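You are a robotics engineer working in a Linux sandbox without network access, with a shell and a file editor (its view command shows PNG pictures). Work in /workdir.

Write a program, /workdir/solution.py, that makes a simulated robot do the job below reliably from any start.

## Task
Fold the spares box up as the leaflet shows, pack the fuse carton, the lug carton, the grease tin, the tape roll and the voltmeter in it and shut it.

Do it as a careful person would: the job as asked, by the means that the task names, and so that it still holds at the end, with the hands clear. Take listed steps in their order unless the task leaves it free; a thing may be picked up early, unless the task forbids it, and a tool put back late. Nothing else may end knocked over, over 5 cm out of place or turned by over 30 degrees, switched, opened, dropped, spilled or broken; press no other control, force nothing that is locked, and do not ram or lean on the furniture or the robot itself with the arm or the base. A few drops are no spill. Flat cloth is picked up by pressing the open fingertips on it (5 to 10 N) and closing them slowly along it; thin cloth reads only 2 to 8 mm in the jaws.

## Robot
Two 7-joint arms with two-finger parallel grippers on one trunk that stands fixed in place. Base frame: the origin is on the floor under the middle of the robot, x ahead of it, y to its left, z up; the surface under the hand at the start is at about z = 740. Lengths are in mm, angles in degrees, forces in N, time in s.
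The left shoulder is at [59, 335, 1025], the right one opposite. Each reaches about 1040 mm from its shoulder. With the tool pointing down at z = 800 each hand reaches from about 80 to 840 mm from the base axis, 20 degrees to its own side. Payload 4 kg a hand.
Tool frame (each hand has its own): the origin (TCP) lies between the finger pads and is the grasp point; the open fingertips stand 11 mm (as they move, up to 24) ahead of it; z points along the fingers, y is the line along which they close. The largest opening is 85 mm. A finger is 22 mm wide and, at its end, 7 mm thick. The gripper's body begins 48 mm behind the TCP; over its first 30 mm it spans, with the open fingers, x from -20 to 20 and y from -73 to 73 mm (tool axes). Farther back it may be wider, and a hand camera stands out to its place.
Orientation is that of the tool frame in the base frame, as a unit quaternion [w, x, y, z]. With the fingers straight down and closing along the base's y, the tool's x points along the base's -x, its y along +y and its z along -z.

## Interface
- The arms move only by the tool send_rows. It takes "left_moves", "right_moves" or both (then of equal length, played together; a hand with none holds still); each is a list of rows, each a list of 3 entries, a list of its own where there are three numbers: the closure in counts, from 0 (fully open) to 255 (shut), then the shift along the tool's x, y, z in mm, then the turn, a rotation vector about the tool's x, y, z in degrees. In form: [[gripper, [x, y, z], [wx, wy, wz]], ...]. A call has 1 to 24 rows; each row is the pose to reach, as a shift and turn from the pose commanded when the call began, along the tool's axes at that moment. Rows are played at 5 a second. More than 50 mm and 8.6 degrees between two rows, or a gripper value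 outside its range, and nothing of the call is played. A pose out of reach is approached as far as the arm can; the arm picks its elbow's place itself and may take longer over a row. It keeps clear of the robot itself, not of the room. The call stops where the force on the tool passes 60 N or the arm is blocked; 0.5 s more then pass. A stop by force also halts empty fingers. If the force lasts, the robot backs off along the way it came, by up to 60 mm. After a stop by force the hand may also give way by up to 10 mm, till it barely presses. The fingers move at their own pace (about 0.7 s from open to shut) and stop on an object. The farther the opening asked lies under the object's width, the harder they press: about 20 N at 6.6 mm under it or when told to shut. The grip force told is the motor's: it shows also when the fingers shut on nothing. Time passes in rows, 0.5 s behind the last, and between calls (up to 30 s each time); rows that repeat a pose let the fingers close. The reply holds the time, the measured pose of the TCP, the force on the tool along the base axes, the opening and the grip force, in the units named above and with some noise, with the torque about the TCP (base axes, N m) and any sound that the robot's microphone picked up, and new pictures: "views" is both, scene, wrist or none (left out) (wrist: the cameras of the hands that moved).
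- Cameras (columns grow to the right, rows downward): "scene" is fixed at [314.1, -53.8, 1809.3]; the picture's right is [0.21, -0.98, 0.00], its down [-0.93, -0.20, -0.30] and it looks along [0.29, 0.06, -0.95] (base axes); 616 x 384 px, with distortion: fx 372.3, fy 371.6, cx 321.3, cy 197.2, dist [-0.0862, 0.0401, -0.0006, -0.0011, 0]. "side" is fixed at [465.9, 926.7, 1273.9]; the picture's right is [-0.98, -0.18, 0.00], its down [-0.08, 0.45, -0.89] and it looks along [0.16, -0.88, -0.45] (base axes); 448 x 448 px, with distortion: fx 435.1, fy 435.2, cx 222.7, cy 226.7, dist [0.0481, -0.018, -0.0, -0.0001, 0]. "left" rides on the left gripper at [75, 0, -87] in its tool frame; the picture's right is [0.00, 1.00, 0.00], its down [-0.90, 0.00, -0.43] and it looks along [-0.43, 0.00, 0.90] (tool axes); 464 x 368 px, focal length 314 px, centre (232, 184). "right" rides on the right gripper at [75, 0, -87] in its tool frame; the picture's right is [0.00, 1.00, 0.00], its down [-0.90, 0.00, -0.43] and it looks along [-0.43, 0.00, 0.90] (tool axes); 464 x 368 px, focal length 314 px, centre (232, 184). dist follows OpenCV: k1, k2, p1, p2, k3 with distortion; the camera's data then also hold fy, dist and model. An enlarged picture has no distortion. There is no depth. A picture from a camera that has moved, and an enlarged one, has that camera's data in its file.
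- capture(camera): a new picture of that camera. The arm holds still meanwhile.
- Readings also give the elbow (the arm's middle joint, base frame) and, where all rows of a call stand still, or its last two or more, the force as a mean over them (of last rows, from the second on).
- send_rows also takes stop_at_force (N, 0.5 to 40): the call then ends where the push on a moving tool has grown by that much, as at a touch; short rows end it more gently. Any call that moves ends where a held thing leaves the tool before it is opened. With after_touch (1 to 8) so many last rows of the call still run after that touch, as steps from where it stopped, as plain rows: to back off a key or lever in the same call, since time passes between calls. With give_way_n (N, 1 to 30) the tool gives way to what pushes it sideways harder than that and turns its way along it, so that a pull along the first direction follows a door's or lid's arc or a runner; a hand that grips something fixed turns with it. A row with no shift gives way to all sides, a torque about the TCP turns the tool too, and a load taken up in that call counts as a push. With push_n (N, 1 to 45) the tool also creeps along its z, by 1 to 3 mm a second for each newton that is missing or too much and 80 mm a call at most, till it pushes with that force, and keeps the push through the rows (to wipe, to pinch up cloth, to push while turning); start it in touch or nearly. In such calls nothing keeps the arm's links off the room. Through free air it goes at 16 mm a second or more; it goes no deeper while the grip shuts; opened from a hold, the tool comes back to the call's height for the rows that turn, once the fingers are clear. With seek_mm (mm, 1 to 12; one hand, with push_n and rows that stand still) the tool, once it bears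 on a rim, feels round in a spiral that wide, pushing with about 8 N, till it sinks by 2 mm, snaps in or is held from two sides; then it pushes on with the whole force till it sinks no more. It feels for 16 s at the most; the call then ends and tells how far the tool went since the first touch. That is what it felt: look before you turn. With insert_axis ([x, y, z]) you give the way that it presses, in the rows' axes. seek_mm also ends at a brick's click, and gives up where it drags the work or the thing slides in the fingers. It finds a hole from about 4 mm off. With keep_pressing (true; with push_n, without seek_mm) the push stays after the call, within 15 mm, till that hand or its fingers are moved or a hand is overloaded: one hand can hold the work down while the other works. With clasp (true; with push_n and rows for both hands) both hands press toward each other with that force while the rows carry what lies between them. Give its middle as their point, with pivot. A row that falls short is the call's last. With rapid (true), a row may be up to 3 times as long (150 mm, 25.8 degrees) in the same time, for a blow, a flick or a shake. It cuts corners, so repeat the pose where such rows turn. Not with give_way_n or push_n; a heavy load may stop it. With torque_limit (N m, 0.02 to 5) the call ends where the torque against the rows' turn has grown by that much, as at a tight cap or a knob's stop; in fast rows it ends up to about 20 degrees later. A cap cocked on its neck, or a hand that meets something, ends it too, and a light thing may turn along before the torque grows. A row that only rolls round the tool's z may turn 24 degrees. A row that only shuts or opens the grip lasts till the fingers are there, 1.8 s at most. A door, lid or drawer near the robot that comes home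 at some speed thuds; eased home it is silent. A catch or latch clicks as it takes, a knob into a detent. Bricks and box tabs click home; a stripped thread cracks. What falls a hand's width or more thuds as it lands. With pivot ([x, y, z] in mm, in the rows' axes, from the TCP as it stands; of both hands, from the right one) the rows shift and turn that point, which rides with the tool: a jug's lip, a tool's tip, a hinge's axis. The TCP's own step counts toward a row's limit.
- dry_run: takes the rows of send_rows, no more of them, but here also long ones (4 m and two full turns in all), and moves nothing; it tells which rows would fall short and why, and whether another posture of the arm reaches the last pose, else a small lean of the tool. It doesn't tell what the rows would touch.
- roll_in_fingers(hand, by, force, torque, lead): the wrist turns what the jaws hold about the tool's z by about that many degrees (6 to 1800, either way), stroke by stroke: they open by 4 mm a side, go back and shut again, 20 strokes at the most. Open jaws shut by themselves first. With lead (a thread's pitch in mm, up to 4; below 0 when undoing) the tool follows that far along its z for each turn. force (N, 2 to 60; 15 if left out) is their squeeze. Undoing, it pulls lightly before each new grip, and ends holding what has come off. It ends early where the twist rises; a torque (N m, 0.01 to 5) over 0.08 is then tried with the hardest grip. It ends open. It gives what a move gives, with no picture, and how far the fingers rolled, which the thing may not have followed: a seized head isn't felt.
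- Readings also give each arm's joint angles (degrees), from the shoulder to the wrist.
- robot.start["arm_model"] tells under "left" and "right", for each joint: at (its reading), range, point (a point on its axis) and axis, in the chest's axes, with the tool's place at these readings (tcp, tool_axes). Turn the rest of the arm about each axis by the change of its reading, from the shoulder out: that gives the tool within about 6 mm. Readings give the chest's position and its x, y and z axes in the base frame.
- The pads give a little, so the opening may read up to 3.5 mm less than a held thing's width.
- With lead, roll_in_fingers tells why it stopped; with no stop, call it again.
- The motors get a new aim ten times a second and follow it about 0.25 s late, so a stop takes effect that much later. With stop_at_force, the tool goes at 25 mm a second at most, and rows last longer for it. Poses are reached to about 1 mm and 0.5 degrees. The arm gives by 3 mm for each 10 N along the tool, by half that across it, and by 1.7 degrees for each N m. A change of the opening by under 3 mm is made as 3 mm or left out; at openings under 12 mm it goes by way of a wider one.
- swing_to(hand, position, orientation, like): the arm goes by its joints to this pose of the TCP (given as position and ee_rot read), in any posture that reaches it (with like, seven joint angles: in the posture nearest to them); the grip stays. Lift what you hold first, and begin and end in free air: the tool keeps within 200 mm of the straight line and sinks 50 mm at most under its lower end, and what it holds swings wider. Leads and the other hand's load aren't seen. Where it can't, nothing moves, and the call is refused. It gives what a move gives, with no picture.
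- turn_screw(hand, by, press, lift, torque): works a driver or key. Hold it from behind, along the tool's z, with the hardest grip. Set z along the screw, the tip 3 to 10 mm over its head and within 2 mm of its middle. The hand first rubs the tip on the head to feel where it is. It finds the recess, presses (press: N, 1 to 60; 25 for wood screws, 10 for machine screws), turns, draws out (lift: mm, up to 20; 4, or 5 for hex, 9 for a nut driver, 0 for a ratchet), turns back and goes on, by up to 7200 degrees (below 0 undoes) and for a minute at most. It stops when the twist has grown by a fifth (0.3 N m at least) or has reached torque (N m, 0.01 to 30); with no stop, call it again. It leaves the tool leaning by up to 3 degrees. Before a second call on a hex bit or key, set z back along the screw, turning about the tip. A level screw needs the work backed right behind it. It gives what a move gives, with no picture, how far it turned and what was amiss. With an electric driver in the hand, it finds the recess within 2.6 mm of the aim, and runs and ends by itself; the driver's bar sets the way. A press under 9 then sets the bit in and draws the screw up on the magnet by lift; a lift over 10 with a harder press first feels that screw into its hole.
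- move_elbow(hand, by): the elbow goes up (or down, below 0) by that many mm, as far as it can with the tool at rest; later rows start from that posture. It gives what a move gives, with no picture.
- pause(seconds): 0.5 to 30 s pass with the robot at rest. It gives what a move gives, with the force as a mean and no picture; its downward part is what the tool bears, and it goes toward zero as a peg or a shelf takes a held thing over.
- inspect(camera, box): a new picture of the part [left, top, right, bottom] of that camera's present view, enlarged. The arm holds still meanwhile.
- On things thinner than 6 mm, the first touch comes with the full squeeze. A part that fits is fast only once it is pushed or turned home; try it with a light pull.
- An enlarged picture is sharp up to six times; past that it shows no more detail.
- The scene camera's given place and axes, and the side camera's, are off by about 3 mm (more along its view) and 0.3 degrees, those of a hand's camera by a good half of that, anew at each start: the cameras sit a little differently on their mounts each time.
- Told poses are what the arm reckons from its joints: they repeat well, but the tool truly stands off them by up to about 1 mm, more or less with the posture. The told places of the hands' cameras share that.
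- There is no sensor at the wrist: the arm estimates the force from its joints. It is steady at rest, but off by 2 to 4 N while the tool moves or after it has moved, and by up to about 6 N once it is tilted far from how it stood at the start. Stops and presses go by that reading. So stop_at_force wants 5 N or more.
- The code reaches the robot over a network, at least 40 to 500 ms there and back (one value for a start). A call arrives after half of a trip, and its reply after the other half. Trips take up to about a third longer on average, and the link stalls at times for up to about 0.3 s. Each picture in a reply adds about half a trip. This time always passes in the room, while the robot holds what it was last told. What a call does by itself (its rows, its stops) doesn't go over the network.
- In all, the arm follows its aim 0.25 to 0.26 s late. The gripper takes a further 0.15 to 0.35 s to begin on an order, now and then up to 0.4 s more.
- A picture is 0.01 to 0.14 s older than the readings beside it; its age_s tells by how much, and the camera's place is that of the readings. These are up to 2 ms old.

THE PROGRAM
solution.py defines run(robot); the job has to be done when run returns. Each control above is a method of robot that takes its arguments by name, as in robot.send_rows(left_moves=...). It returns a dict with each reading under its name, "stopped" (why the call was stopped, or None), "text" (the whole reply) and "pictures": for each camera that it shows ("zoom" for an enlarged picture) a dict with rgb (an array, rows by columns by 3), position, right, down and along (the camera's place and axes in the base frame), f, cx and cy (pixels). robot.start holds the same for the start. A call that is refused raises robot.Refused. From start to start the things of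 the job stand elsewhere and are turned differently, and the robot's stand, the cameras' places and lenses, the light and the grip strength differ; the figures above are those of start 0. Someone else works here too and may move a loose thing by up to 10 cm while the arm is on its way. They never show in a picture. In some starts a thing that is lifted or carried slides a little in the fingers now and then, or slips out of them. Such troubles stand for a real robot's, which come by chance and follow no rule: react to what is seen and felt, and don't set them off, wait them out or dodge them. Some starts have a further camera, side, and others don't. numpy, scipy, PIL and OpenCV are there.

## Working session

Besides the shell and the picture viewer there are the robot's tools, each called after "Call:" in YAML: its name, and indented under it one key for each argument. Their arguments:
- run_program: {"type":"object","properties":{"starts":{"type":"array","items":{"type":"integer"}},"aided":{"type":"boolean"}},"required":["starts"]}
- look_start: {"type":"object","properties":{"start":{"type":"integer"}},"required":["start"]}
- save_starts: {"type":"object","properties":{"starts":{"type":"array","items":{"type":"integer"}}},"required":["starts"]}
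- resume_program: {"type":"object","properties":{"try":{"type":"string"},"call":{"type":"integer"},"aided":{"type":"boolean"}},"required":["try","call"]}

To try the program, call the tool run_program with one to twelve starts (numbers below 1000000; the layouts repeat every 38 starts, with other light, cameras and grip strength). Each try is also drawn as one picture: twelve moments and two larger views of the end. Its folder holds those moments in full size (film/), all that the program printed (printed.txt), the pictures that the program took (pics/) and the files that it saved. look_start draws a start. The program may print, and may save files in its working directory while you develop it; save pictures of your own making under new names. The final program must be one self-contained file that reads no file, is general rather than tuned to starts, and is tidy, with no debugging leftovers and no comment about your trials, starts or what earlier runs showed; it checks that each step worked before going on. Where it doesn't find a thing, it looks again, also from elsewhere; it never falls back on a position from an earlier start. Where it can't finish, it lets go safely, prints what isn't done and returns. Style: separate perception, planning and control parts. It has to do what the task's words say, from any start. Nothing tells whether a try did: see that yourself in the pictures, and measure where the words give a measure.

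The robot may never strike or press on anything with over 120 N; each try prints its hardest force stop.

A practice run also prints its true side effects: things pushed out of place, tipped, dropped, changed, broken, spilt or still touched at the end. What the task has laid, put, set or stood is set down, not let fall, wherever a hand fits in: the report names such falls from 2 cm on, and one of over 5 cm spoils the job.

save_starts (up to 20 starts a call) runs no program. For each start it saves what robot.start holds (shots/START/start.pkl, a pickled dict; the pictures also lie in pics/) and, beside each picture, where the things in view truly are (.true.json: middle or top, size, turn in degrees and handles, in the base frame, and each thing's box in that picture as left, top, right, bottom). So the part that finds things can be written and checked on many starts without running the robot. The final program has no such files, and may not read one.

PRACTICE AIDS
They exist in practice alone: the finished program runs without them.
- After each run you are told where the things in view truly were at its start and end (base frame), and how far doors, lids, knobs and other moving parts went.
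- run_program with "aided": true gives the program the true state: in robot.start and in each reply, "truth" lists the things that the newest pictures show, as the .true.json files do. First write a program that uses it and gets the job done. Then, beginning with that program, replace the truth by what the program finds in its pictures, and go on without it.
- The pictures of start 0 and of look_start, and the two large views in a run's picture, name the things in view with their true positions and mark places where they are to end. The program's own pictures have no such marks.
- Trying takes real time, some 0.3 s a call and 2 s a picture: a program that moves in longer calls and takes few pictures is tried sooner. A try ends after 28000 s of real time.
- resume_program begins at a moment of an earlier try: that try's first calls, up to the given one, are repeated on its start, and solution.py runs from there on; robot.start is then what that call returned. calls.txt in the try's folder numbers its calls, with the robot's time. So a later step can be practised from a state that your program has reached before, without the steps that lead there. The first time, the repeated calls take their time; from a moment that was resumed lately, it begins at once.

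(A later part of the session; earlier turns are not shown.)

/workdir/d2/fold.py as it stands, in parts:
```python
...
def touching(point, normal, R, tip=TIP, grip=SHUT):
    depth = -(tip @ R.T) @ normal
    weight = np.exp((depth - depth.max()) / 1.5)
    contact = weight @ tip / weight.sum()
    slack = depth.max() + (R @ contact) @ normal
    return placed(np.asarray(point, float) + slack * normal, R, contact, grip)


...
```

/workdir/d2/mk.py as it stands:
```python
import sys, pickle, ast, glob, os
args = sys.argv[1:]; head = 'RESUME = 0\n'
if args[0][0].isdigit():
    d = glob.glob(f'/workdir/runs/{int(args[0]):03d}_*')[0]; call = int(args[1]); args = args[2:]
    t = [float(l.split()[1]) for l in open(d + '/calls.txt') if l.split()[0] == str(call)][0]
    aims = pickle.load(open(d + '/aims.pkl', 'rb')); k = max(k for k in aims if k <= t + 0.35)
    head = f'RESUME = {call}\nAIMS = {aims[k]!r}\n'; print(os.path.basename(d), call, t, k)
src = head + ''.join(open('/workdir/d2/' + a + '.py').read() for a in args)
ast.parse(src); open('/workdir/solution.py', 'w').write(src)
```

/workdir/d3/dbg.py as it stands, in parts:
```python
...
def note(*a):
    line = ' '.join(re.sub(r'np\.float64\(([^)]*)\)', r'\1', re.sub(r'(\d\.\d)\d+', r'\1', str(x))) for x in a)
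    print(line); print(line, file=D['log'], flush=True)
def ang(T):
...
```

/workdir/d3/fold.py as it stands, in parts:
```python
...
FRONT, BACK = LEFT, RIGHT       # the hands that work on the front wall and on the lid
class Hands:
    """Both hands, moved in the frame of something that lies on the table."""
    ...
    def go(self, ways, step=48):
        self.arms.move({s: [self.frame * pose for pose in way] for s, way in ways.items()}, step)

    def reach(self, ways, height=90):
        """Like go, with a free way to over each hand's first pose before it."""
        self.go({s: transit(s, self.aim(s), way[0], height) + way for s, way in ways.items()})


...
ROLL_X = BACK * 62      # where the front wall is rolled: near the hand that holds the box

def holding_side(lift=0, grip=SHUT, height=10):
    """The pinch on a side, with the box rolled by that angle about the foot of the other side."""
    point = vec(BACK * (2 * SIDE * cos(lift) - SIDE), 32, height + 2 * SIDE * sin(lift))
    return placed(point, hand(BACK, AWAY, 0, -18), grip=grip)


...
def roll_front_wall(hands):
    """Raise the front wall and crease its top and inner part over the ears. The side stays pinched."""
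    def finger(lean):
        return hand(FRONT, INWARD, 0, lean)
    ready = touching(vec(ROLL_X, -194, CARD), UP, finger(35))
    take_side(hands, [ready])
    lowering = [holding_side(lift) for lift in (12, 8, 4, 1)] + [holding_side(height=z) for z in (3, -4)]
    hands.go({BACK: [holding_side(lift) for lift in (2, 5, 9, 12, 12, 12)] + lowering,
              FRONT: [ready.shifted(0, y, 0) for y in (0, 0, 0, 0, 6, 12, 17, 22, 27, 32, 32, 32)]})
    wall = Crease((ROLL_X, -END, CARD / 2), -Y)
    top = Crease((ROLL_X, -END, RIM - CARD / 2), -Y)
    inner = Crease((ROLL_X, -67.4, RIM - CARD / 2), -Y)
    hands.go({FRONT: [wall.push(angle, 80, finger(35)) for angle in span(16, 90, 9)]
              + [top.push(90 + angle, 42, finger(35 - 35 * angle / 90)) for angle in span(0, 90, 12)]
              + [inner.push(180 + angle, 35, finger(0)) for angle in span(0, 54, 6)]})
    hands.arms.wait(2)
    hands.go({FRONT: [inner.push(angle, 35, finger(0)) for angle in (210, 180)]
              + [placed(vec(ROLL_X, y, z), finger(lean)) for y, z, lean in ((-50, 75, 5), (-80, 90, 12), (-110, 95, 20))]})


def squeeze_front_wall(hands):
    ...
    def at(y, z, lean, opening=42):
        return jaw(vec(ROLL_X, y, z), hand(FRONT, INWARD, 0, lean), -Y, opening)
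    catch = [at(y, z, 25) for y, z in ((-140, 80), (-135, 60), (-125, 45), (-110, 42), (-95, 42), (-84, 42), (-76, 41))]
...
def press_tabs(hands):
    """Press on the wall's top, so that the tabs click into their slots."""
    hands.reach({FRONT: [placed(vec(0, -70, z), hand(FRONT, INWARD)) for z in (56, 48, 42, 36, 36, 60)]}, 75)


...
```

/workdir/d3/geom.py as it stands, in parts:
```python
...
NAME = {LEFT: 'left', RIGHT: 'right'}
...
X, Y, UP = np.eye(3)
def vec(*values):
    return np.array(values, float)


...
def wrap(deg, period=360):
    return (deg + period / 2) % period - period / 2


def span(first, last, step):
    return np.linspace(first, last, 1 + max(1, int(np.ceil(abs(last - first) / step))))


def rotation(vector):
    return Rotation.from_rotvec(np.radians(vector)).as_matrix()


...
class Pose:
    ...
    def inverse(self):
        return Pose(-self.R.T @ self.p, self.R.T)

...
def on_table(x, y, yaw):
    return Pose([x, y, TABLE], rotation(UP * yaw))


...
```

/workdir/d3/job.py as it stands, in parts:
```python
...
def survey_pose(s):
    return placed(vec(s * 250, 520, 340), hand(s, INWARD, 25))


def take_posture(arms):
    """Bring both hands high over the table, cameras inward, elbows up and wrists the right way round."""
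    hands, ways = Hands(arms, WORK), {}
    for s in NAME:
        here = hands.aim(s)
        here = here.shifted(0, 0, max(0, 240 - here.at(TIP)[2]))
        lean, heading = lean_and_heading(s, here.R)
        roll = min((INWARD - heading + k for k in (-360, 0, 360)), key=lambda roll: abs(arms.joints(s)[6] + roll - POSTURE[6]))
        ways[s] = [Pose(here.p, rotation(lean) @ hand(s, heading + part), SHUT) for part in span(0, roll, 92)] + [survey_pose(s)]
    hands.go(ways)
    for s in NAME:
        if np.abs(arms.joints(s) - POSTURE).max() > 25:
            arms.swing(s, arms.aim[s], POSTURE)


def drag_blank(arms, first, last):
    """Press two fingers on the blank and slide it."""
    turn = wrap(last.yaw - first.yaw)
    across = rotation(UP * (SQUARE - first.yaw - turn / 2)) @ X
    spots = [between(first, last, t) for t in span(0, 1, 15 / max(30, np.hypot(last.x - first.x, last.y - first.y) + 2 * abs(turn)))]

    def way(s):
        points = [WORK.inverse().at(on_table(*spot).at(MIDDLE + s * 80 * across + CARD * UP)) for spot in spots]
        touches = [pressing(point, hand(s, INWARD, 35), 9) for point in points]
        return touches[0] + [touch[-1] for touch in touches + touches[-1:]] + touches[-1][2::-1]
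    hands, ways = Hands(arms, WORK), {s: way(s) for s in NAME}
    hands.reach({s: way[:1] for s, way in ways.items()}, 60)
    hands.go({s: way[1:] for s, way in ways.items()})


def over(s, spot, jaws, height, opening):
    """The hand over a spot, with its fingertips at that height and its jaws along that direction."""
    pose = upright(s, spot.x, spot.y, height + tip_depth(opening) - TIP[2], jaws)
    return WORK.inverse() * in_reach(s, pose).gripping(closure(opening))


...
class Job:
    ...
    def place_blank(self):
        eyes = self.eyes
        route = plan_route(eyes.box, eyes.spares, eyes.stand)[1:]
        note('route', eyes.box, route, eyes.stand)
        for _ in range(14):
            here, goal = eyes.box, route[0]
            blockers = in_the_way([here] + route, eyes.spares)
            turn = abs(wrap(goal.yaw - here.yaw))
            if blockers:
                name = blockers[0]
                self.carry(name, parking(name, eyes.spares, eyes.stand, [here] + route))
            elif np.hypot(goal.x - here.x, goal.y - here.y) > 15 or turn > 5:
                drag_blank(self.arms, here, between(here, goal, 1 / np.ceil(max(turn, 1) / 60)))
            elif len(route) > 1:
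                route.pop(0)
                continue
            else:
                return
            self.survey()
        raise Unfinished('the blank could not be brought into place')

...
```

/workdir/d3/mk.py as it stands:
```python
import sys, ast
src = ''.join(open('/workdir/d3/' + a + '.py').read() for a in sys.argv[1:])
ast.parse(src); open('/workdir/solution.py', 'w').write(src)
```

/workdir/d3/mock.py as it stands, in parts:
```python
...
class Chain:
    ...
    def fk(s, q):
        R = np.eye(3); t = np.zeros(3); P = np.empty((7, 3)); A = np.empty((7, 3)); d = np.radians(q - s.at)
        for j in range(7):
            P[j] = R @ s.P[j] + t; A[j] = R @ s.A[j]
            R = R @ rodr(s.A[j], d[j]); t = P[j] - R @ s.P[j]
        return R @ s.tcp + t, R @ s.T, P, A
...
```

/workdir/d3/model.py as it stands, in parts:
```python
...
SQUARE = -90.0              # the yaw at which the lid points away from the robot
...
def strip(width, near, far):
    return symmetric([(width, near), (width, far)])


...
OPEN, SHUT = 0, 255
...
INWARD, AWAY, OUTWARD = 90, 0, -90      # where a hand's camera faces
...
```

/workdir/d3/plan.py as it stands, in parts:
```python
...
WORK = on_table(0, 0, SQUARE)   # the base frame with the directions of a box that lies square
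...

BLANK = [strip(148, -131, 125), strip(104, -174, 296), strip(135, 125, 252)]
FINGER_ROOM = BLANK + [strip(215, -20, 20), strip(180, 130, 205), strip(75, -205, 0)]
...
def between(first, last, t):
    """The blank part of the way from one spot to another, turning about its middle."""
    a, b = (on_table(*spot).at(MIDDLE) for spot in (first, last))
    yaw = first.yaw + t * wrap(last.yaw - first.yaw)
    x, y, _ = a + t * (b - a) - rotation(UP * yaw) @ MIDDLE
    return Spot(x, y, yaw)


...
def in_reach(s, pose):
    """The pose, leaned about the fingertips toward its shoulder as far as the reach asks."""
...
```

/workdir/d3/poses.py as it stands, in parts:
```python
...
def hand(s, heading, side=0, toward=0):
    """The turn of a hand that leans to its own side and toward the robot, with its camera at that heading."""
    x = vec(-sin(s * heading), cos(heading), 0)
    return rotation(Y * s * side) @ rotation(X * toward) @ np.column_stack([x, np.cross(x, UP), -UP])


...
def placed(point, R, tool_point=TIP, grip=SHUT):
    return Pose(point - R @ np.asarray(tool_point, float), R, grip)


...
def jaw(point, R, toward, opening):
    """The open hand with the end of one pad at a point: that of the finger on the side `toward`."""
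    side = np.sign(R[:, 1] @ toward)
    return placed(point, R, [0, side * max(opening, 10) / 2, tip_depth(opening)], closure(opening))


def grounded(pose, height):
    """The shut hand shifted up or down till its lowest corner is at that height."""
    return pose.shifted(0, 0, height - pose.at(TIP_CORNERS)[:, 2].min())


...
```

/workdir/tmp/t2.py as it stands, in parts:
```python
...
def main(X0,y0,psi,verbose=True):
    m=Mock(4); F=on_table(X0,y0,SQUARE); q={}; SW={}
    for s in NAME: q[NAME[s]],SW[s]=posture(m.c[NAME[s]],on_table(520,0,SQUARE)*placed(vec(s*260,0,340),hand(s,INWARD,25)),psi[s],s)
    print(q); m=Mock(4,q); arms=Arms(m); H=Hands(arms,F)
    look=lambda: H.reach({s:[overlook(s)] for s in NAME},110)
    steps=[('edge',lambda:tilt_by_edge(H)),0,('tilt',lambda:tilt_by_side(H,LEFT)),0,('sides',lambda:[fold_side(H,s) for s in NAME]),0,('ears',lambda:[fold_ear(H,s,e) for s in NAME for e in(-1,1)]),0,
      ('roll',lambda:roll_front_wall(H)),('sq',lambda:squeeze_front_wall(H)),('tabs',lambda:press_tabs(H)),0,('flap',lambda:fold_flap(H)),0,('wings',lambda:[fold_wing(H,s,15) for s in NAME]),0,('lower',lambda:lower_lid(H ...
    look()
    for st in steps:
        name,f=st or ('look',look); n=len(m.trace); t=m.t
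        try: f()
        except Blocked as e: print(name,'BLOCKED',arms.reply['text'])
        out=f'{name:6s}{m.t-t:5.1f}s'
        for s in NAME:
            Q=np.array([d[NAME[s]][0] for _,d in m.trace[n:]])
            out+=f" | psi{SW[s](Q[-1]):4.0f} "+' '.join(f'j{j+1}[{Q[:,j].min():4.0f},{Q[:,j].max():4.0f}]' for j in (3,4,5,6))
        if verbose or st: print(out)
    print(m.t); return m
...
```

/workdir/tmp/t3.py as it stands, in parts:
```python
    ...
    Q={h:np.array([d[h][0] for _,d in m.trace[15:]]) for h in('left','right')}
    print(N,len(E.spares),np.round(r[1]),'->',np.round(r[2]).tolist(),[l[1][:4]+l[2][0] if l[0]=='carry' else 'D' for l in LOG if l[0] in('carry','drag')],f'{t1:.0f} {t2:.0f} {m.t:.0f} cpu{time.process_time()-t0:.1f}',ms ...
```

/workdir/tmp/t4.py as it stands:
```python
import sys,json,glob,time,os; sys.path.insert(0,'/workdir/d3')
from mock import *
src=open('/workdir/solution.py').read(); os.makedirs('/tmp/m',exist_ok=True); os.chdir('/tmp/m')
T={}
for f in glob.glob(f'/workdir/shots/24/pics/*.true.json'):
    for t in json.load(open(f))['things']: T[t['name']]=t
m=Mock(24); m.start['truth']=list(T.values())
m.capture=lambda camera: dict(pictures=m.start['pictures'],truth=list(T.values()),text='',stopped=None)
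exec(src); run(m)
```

View /workdir/tmp/a.png

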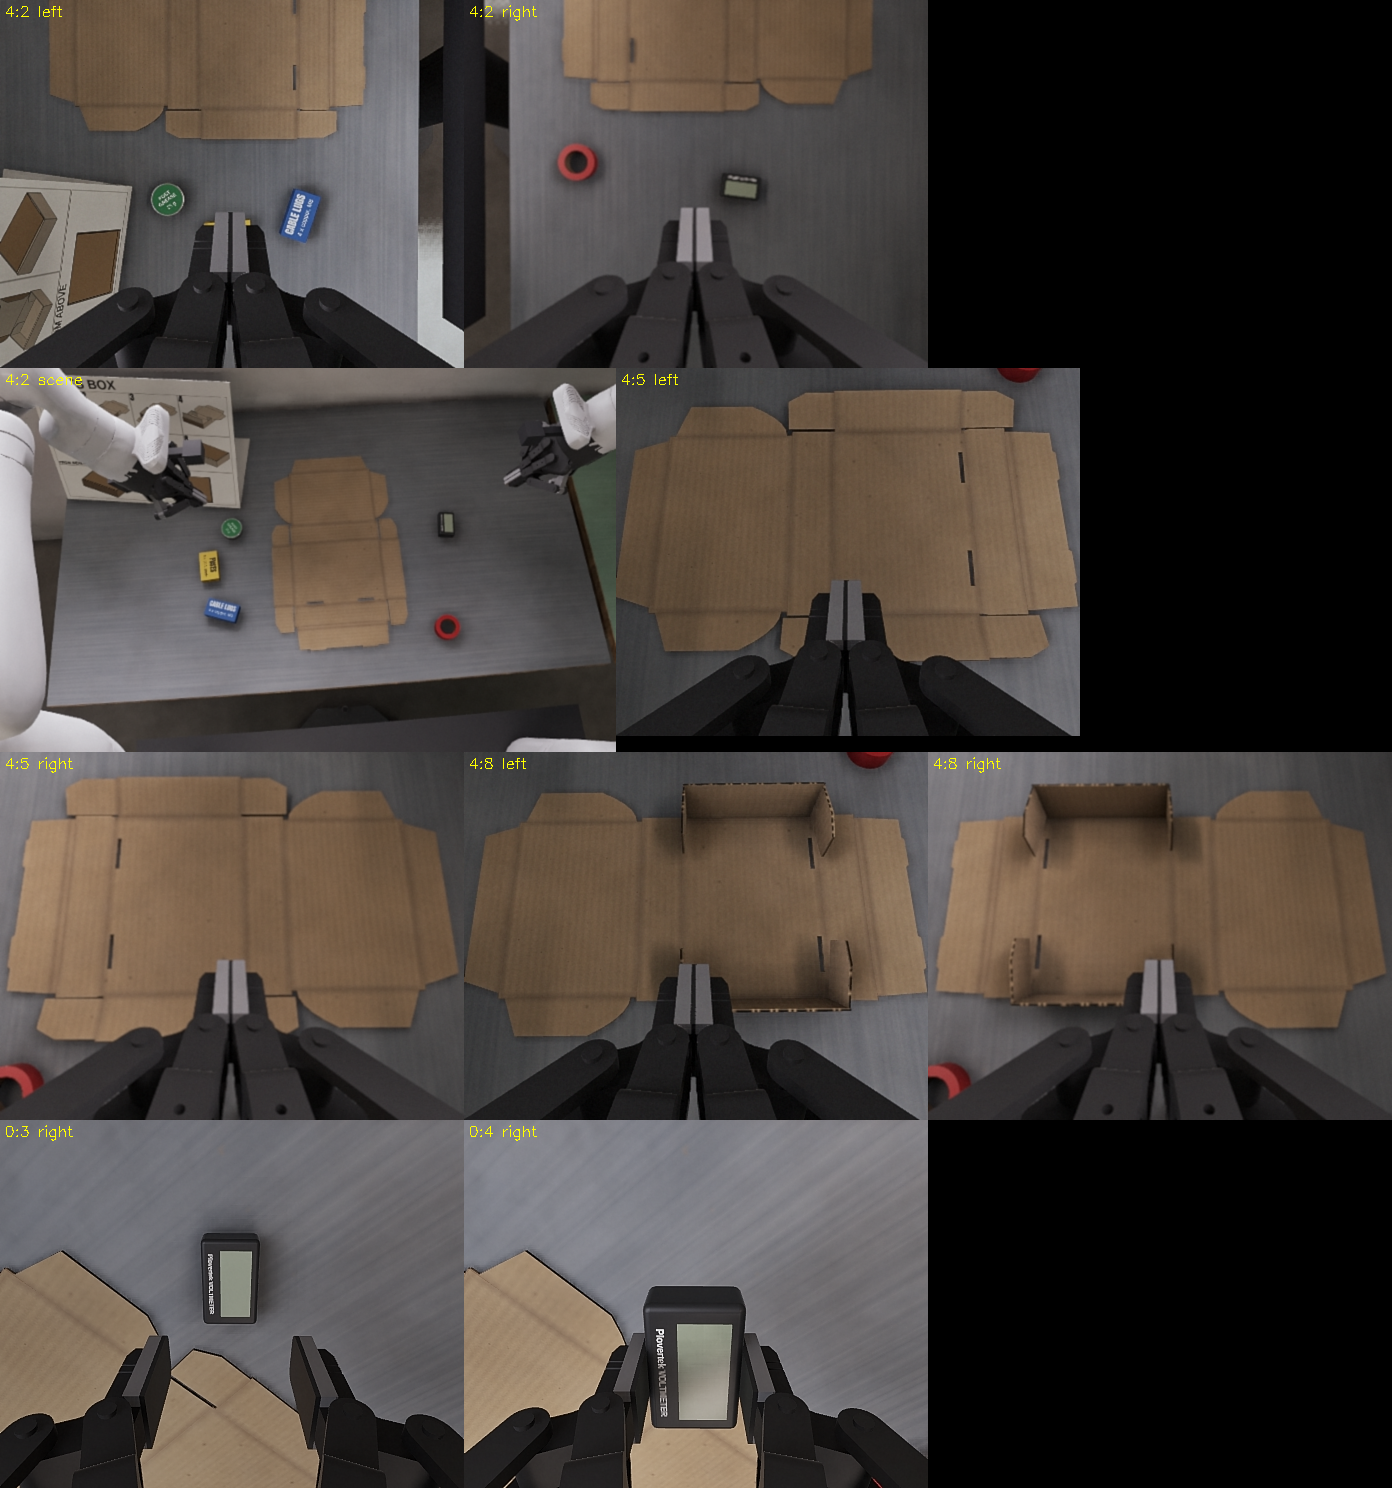

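```bash
cd /workdir; cat >> d3/mock.py <<'EOF'
def body(c, q):
    """points along forearm, wrist and hand"""
    p, R, P, A = c.fk(q); W = p + R @ [0, 0, -310]; F = p + R @ [0, 0, -100]; t = np.linspace(0, 1, 14)[:, None]
    return np.vstack([P[3] + t * (W - P[3]), W + t * (F - W)])
def gap(m, d):
    a, b = (body(m.c[h], d[h][0]) for h in ('left', 'right'))
    D = np.linalg.norm(a[:, None] - b[None], axis=-1); return D.min(), np.unravel_index(D.argmin(), D.shape)
EOF
python - <<'EOF'
p='/workdir/tmp/t2.py'; s=open(p).read()
s=s.replace("        if verbose or st: print(out)","        G=[gap(m,d) for _,d in m.trace[n:]]; g=min(G,key=lambda g:g[0]); out+=f' gap {g[0]:.0f} {int(g[1][0]),int(g[1][1])}'\n        if name=='roll' and verbose: print([round(g[0]) for g in G])\n        if verbose or st: print(out)")
open(p,'w').write(s)
EOF
python tmp/t2.py 500 -13 0 0 v | cut -c1-400
```

```text
{'left': array([ -9.,  21.,   0.,  75., -25.,  88., 101.]), 'right': array([ -9.,  21.,   0.,  75., -25.,  88., 101.])}
edge   14.1s | psi  18 j4[  89, 108] j5[ -60, -40] j6[  33,  59] j7[ 107, 146] | psi  -6 j4[  81,  97] j5[ -40,  -8] j6[  39,  65] j7[  71, 109] gap 336 (27, 27)
look    2.7s | psi   6 j4[  89, 108] j5[ -58, -40] j6[  37,  59] j7[ 107, 141] | psi   5 j4[  89,  96] j5[ -40,  -9] j6[  43,  61] j7[  81, 109] gap 352 (27, 27)
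tilt   11.1s | psi  -2 j4[  89, 108] j5[ -64, -40] j6[  43,  65] j7[  20, 107] | psi  15 j4[  89, 108] j5[ -59, -40] j6[  36,  61] j7[ 109, 147] gap 352 (27, 27)
look    2.9s | psi   6 j4[  89, 108] j5[ -58, -40] j6[  46,  59] j7[  39, 120] | psi   5 j4[  89, 108] j5[ -57, -40] j6[  40,  61] j7[ 109, 142] gap 352 (27, 27)
sides  27.8s | psi  26 j4[  89, 108] j5[ -63, -40] j6[  23,  65] j7[  22, 138] | psi  -2 j4[  89, 108] j5[ -69, -40] j6[  27,  61] j7[  25, 143] gap 183 (27, 27)
look    2.9s | psi   7 j4[  89, 104] j5[ -59, -38] j6[  27,  58] j7[ 106, 133] | psi   7 j4[  89, 107] j5[ -55, -38] j6[  45,  59] j7[  38, 118] gap 263 (27, 27)
ears   50.4s | psi  32 j4[  68, 117] j5[ -49,  -2] j6[  16,  65] j7[ -21, 108] | psi -21 j4[  72, 120] j5[ -64, -21] j6[  24,  60] j7[ -14, 131] gap 147 (27, 27)
look    3.5s | psi  19 j4[  88, 103] j5[ -32, -26] j6[  20,  53] j7[  96, 105] | psi   8 j4[  69,  89] j5[ -36,  -7] j6[  57,  68] j7[  -9, 107] gap 180 (27, 27)
[352, 325, 299, 275, 256, 229, 230, 240, 255, 258, 296, 319, 343, 333, 329, 329, 329, 330, 332, 334, 328, 322, 317, 310, 303, 297, 297, 297, 302, 299, 294, 288, 281, 272, 261, 251, 242, 233, 229, 201, 175, 152, 131, 113, 98, 87, 77, 77, 78, 79, 81, 83, 84, 86, 88, 91, 94, 84, 77, 88, 116, 162]
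roll   20.1s | psi   1 j4[  76, 115] j5[ -26,  47] j6[  18,  57] j7[ -35,  96] | psi -14 j4[  65,  90] j5[ -47, -15] j6[  59,  83] j7[ -11, 107] gap 77 (13, 6)
sq     10.7s | psi  15 j4[  81, 106] j5[  19,  38] j6[  29,  50] j7[  -6,  30] | psi -14 j4[  68,  68] j5[ -21, -21] j6[  73,  74] j7[  -8,  -8] gap 109 (13, 6)
tabs    2.9s | psi  14 j4[  81,  93] j5[  17,  18] j6[  46,  56] j7[  29,  33] | psi -14 j4[  68,  68] j5[ -21, -21] j6[  74,  74] j7[  -8,  -8] gap 87 (14, 4)
look    4.1s | psi  33 j4[  88,  93] j5[  -8,  16] j6[  46,  56] j7[  34,  82] | psi  14 j4[  63,  89] j5[ -31,   1] j6[  56,  86] j7[ -10, 103] gap 145 (13, 5)
flap   23.2s | psi  15 j4[  88, 127] j5[  -8,  40] j6[  -8,  51] j7[ -14,  82] | psi -17 j4[  36,  97] j5[ -61, -31] j6[  34,  85] j7[ -92, 103] gap 160 (16, 27)
look    3.7s | psi  35 j4[  88,  95] j5[  -6,  17] j6[  46,  54] j7[  35,  80] | psi  10 j4[  40,  89] j5[ -46, -24] j6[  58,  83] j7[ -85, 105] gap 280 (13, 1)
wings  29.8s | psi  35 j4[  77,  99] j5[  -6,   2] j6[  -1,  49] j7[  78,  88] | psi  26 j4[  79, 100] j5[ -51, -35] j6[   1,  58] j7[ 105, 139] gap 207 (27, 27)
look    2.3s | psi  34 j4[  79,  88] j5[  -7,  -5] j6[  25,  49] j7[  78,  82] | psi   9 j4[  89,  95] j5[ -49, -35] j6[  16,  58] j7[ 106, 130] gap 285 (27, 27)
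lower  11.5s | psi -21 j4[  83, 120] j5[ -29,  42] j6[   6,  62] j7[-107,  82] | psi  20 j4[  47, 106] j5[ -50, -35] j6[  43,  74] j7[ 106, 132] gap 217 (27, 27)
tuck   18.4s | psi  12 j4[  88, 120] j5[  14,  57] j6[  19,  54] j7[-104,  37] | psi  -7 j4[  77, 106] j5[ -58, -39] j6[  43,  60] j7[   5, 132] gap 157 (27, 27)
look    2.7s | psi  30 j4[  87,  92] j5[ -12,  13] j6[  47,  57] j7[  38,  86] | psi  13 j4[  76,  89] j5[ -39, -21] j6[  52,  57] j7[   4, 103] gap 164 (27, 27)
247.09999999999695
```

```bash
cd /workdir; python - <<'EOF'
p='d3/fold.py'; s=open(p).read()
s=s.replace("""def holding_side(lift=0""","""def front_hand(toward):
    \"\"\"The turn of the hand at the front wall; it leans clear of the other arm.\"\"\"
    return hand(FRONT, INWARD, 16, toward)


def holding_side(lift=0""")
s=s.replace("""    def finger(lean):
        return hand(FRONT, INWARD, 0, lean)
""","").replace("finger(35","front_hand(35").replace("finger(0)","front_hand(0)").replace("finger(lean)","front_hand(lean)")
s=s.replace("return jaw(vec(ROLL_X, y, z), hand(FRONT, INWARD, 0, lean), -Y, opening)","return jaw(vec(ROLL_X, y, z + 2.5), front_hand(lean), -Y, opening)")
s=s.replace("[placed(vec(0, -70, z), hand(FRONT, INWARD)) for z in (56, 48, 42, 36, 36, 60)]","[touching(vec(0, -70, z), UP, front_hand(0)) for z in (56, 48, 42, 36, 36, 60)]")
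open(p,'w').write(s)
p='d3/job.py'; s=open(p).read()
a=s.index("def drag_blank"); b=s.index("def over(")
s=s[:a]+'''def slide_blank(arms, first, last):
    """Hold the blank lightly between two fingers, by opposite edges, and slide it."""
    turn = wrap(last.yaw - first.yaw)
    quarter = rotation(UP * 90 * round((SQUARE - first.yaw - turn / 2) / 90))
    length = np.hypot(last.x - first.x, last.y - first.y) + 2 * abs(turn)

    def at(s, t, gap, height=0.2):
        outward = s * quarter @ X
        edge = max(HOLDS, key=lambda point: point @ outward)
        pose = jaw(edge + gap * outward + height * UP, quarter @ hand(s, AWAY, 7), outward, 60)
        return WORK.inverse() * on_table(*between(first, last, t)) * pose
    hands = Hands(arms, WORK)
    hands.reach({s: [at(s, 0, 9, height) for height in (30, 8)] for s in NAME}, 60)
    hands.go({s: [at(s, 0, gap) for gap in (9, 4, 0, -2, -2)] + [at(s, t, -2) for t in span(0, 1, 15 / max(30, length))]
              + [at(s, 1, -2), at(s, 1, 3), at(s, 1, 9), at(s, 1, 9, 30)] for s in NAME})


'''+s[b:]
s=s.replace("drag_blank(self.arms, here, between(here, goal, 1 / np.ceil(max(turn, 1) / 60)))","slide_blank(self.arms, here, between(here, goal, 1 / np.ceil(max(turn, 1) / 45)))")
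s=s.replace("return placed(vec(s * 250, 520, 340), hand(s, INWARD, 25))","return placed(vec(s * 250, 520, 340), hand(s, INWARD, 25), grip=OPEN)")
s=s.replace("hand(s, heading + part), SHUT)","hand(s, heading + part), OPEN)")
open(p,'w').write(s)
p='d3/plan.py'; s=open(p).read()
s=s.replace("BLANK = [strip(148, -131, 125), strip(104, -174, 296), strip(135, 125, 252)]","HOLDS = [vec(-147.3, 55, 0), vec(147.3, 55, 0), vec(0, -170.3, 0), vec(0, 295.7, 0)]    # where the blank is held\nBLANK = [strip(148, -131, 125), strip(104, -174, 296), strip(135, 125, 252), strip(170, 44, 66), strip(11, -193, 318)]")
open(p,'w').write(s)
p='tmp/t3.py'; s=open(p).read()
s=s.replace("drag_blank","slide_blank").replace("cpu{time.process_time()-t0:.1f}'","gap{min(gap(m,d)[0] for _,d in m.trace):.0f} j7 {max(np.abs(q[:,6]).max() for q in Q.values()):.0f}'")
open(p,'w').write(s)
EOF
for y in -180 -80 10; do python tmp/t2.py 500 $y 0 0 | cut -c1-400 | awk '{print $1,$(NF-2)}' | tr '\n' ' '; echo; done; python tmp/t3.py 3 9 13 23 24 33 7 22 28 | cut -c1-250
```

```text
{'left': -25., edge 336 tilt 352 sides 183 ears 147 roll 115 sq 145 tabs 125 flap 160 wings 207 lower 217 tuck 129 
{'left': -25., edge 336 tilt 352 sides 183 ears 147 roll 121 sq 145 tabs 155 flap 160 wings 207 lower 217 tuck 157 
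{'left': -25., edge 336 tilt 352 sides 183 ears 147 roll 121 sq 145 tabs 162 flap 160 wings 207 lower 111. lower 217 tuck 110. tuck 195 
3 5 [ 580.  -12. -140.] -> [[485.0, -50.0, -90.0]] ['taper', 'fusel'] 14 0 55 gap300 j7 113 a pose is out of reachleft row 17 out of reach [ 18.  95.  22.   2. -32. 117.  16.]('opening', 57.0, 66)
9 5 [ 587.   19. -140.] -> [[495.0, -40.0, -90.0]] ['taper', 'lug l'] 9 0 48 gap282 j7 112 a pose is out of reachleft row 12 out of reach [ 19.  85.   9.   2. -15. 101.  29.]('opening', 61.0, 70)
13 5 [ 589.   -6. -145.] -> [[495.0, -80.0, -90.0]] ['voltr'] 4 0 26 gap278 j7 146 a pose is out of reachleft row 17 out of reach [ 18. 100.  21.   2. -31. 117.  15.]('opening', 27.0, 36)
23 5 [633. -25. 105.] -> [[557.0, -105.0, 270.0], [495.0, -90.0, -90.0]] ['voltr', 'D', 'D'] 14 0 65 gap245 j7 112 a pose is out of reachright row 18 out of reach [  7.  97.  -5.   2.   0. 117.  43.]('drag',)
24 5 [ 555.    8. -149.] -> [[505.0, -160.0, -90.0]] ['voltr', 'taper', 'D', 'D', 'voltr', 'taper', 'greal', 'fusel', 'lug l'] 9 70 150 gap155 j7 142 ok
33 5 [ 518. -137.  172.] -> [[495.0, -60.0, -90.0]] ['greal', 'D', 'D', 'D', 'voltr', 'taper', 'greal', 'fusel', 'lug l'] 4 60 139 gap237 j7 121 ok
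7 5 [524. -95. -96.] -> [[485.0, -180.0, -90.0]] ['taper', 'D', 'voltr', 'taper', 'grear', 'fusel', 'lug l'] 4 32 112 gap144 j7 126 ok
22 5 [ 427. -103.  -88.] -> [[495.0, -110.0, -90.0]] ['D', 'voltr', 'taper', 'greal', 'fusel', 'lug l'] 9 21 99 gap206 j7 130 ok
28 5 [ 397.   47. -106.] -> [[485.0, -80.0, -90.0]] ['voltr', 'D', 'voltr', 'taper', 'greal', 'fusel', 'lug l'] 9 39 119 gap237 j7 112 okawk: cmd. line:1: (FILENAME=- FNR=13) fatal: attempt to access field -1
awk: cmd. line:1: (FILENAME=- FNR=13) fatal: attempt to access field -1
awk: cmd. line:1: (FILENAME=- FNR=15) fatal: attempt to access field -1
```

```bash
cd /workdir; python - <<'EOF'
p='d3/job.py'; s=open(p).read()
a=s.index("    def at(s, t, gap, height=0.2):"); b=s.index("    hands = Hands(arms, WORK)\n    hands.reach({s: [at(s, 0, 9")
s=s[:a]+'''    def at(s, t, gap, height=0.2):
        frame, outward = on_table(*between(first, last, t)), s * quarter @ X
        edge = max(HOLDS, key=lambda point: point @ outward)
        R = frame.R.T @ in_reach(s, frame * placed(edge, quarter @ hand(s, INWARD))).R
        return WORK.inverse() * frame * grounded(touching(edge + gap * outward, outward, R), height)
'''+s[b:]
s=s.replace("for gap in (9, 4, 0, -2, -2)] + [at(s, t, -2)","for gap in (9, 4, 0, -2.5)] + [at(s, t, -2.5)").replace("[at(s, 1, -2), at(s, 1, 3)","[at(s, 1, -2.5), at(s, 1, 3)")
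open(p,'w').write(s)
p='d3/plan.py'; s=open(p).read()
s=s.replace("strip(170, 44, 66), strip(11, -193, 318)","strip(178, 42, 68), strip(13, -201, 326)")
open(p,'w').write(s)
EOF
python tmp/t2.py 500 10 0 0 v| cut -c1-330 | grep -i -B1 "roll\|BLOCK"; python tmp/t3.py 3 9 13 23 24 33 7 10 14 36 | cut -c1-250
```

```text
[352, 324, 298, 274, 255, 227, 233, 244, 263, 286, 324, 335, 347, 336, 332, 332, 332, 333, 335, 336, 331, 325, 320, 313, 307, 301, 300, 300, 309, 305, 300, 295, 288, 280, 271, 261, 251, 239, 241, 228, 215, 200, 186, 171, 157, 144, 131, 131, 129, 127, 125, 124, 123, 121, 121, 122, 123, 123, 131, 166, 199, 231]
roll   20.1s | psi   6 j4[  89, 133] j5[ -25,  60] j6[ -22,  56] j7[ -33,  98] | psi -14 j4[  62,  89] j5[ -47, -16] j6[  57,  84] j7[ -13, 105] gap 121 (27, 27)
--
look    2.3s | psi -27 j4[  83,  91] j5[  95, 116] j6[ -81, -61] j7[ -55, -54] | psi   9 j4[  89,  94] j5[ -50, -36] j6[  15,  57] j7[ 104, 128] gap 285 (27, 27)
lower BLOCKED left row 3 out of reach [ 123.   66.   94.  125.  111.  -42. -175.]
lower  11.5s | psi -74 j4[  87, 125] j5[  91, 134] j6[ -87, -16] j7[-175, -55] | psi  20 j4[  48, 106] j5[ -52, -36] j6[  41,  72] j7[ 104, 132] gap 217 (27, 27)
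tuck BLOCKED left row 0 out of reach [ 123.   69.   98.  125.  110.  -47. -175.]
3 5 [ 580.  -12. -140.] -> [[485.0, -50.0, -90.0]] ['taper', 'fusel', 'D', 'D', 'voltr', 'taper', 'greal', 'fuser', 'lug l'] 14 72 151 gap237 j7 146 ok
9 5 [ 587.   19. -140.] -> [[495.0, -40.0, -90.0]] ['taper', 'lug l', 'D', 'D', 'voltr', 'taper', 'greal', 'fusel', 'lug l'] 9 66 143 gap237 j7 145 ok
13 5 [ 589.   -6. -145.] -> [[495.0, -80.0, -90.0]] ['voltr', 'D', 'tapel', 'D', 'voltr', 'taper', 'greal', 'fusel', 'lug l'] 4 60 141 gap235 j7 148 ok
23 5 [633. -25. 105.] -> [[495.0, -100.0, -90.0]] ['voltr', 'taper', 'D', 'D', 'D', 'D', 'voltr', 'taper', 'greal', 'fusel', 'lug l'] 14 89 168 gap216 j7 156 ok
24 5 [ 555.    8. -149.] -> [[495.0, -110.0, -90.0]] ['voltr', 'taper', 'D', 'D', 'D', 'voltr', 'taper', 'greal', 'fusel', 'lug l'] 9 79 160 gap206 j7 157 ok
33 5 [ 518. -137.  172.] -> [[495.0, -60.0, -90.0]] ['greal', 'D', 'D', 'D', 'voltr', 'taper', 'greal', 'fusel', 'lug l'] 4 55 133 gap237 j7 141 ok
7 5 [524. -95. -96.] -> [[485.0, -180.0, -90.0]] ['taper', 'D', 'voltr', 'taper', 'grear', 'fusel', 'lug l'] 4 31 110 gap144 j7 130 ok
10 5 [538. -72. -66.] -> [[495.0, -60.0, -90.0]] ['D', 'voltr', 'taper', 'greal', 'fusel', 'lug l'] 9 19 98 gap237 j7 113 ok
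14 5 [ 578.  -54. -122.] -> [[495.0, -50.0, -90.0]] ['D', 'voltr', 'taper', 'greal', 'fusel', 'lug l'] 8 20 98 gap237 j7 133 ok
36 5 [388.  59. -70.] -> [[495.0, -50.0, -90.0]] ['voltr', 'taper', 'D', 'voltr', 'taper', 'greal', 'fusel', 'lug l'] 4 52 131 gap237 j7 152 ok
```

```bash
cd /workdir; python - <<'EOF'
p='d3/fold.py'; s=open(p).read()
s=s.replace('''it leans clear of the other arm."""
    return hand(FRONT, INWARD, 16, toward)''','''as it rises, it leans clear of the other arm."""
    return hand(FRONT, INWARD, 17.5 - toward / 2, toward)''')
s=s.replace("vec(ROLL_X, y, z + 2.5), front_hand(lean)","vec(ROLL_X, y, z + 2.5 - lean / 14), front_hand(lean)")
open(p,'w').write(s)
EOF
for y in -180 -80 10; do for X in 475 505; do python tmp/t2.py $X $y 0 0 | grep -v "^{" | sed -E 's/ +[0-9.]+s \| psi +(-?[0-9]+) j4\[[^]]*\] j5\[[^]]*\] j6\[ *(-?[0-9]+),[^|]*\| psi +(-?[0-9]+) j4\[[^]]*\] j5\[[^]]*\] j6\[ *(-?[0-9]+),.*gap ([0-9]+).*/:\2,\4,g\5/' | tr '\n' ' '; echo; done; done; python d3/mk.py geom model poses plan ctrl fold dbg trueeyes job
```

```text
edge:11,33,g336 tilt:31,52,g352 sides:10,42,g183 ears:12,18,g147 roll:42,57,g122 sq:36,64,g146 tabs:34,66,g142 flap:25,45,g160 wings:-8,20,g207 lower:31,60,g217 tuck:40,48,g141 247.8999999999969 
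edge:18,36,g336 tilt:35,54,g352 sides:16,44,g183 ears:18,22,g147 roll:40,60,g111 sq:39,69,g146 tabs:37,70,g132 flap:22,48,g160 wings:-3,28,g207 lower:31,65,g217 tuck:40,54,g126 247.8999999999969 
edge:23,33,g336 tilt:36,41,g352 sides:12,32,g183 ears:9,21,g147 roll:30,58,g122 sq:26,66,g146 tabs:27,67,g164 flap:11,34,g160 wings:-7,3,g207 lower:20,44,g217 tuck:30,41,g157 247.49999999999693 
edge:27,37,g336 tilt:39,44,g352 sides:19,34,g183 ears:15,25,g147 roll:27,61,g122 sq:28,71,g146 tabs:30,72,g162 flap:7,39,g160 wings:-2,11,g207 lower:18,51,g217 tuck:29,48,g157 247.49999999999693 
edge:33,36,g336 tilt:42,32,g352 sides:20,22,g183 ears:12,17,g147 roll:19,55,g122 sq:19,70,g146 tabs:25,71,g164 flap:13,29,g160 wings:-3,-5,g207 lower:13,32,g217 tuck:17,32,g157 247.29999999999694 
edge:36,40,g336 tilt:45,35,g352 sides:25,26,g183 ears:18,23,g147 roll:14,58,g122 sq:18,75,g146 tabs:28,76,g164 flap:6,35,g160 wings:2,1,g207 lower:2,43,g217 tuck:17,43,g157 247.29999999999694 
```

```bash
cd /workdir; sed -i "s/    print(line); print(line, file=D\['log'\], flush=True)/    print(line, file=D['log'], flush=True)/" d3/dbg.py; python d3/mk.py geom model poses plan ctrl fold dbg trueeyes job; sed -i "s/pictures=m.start\['pictures'\]/pictures={camera:0}/" tmp/t4.py; python tmp/t4.py | tail -3
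```

```text
Not finished: the blank could not be brought into place
```

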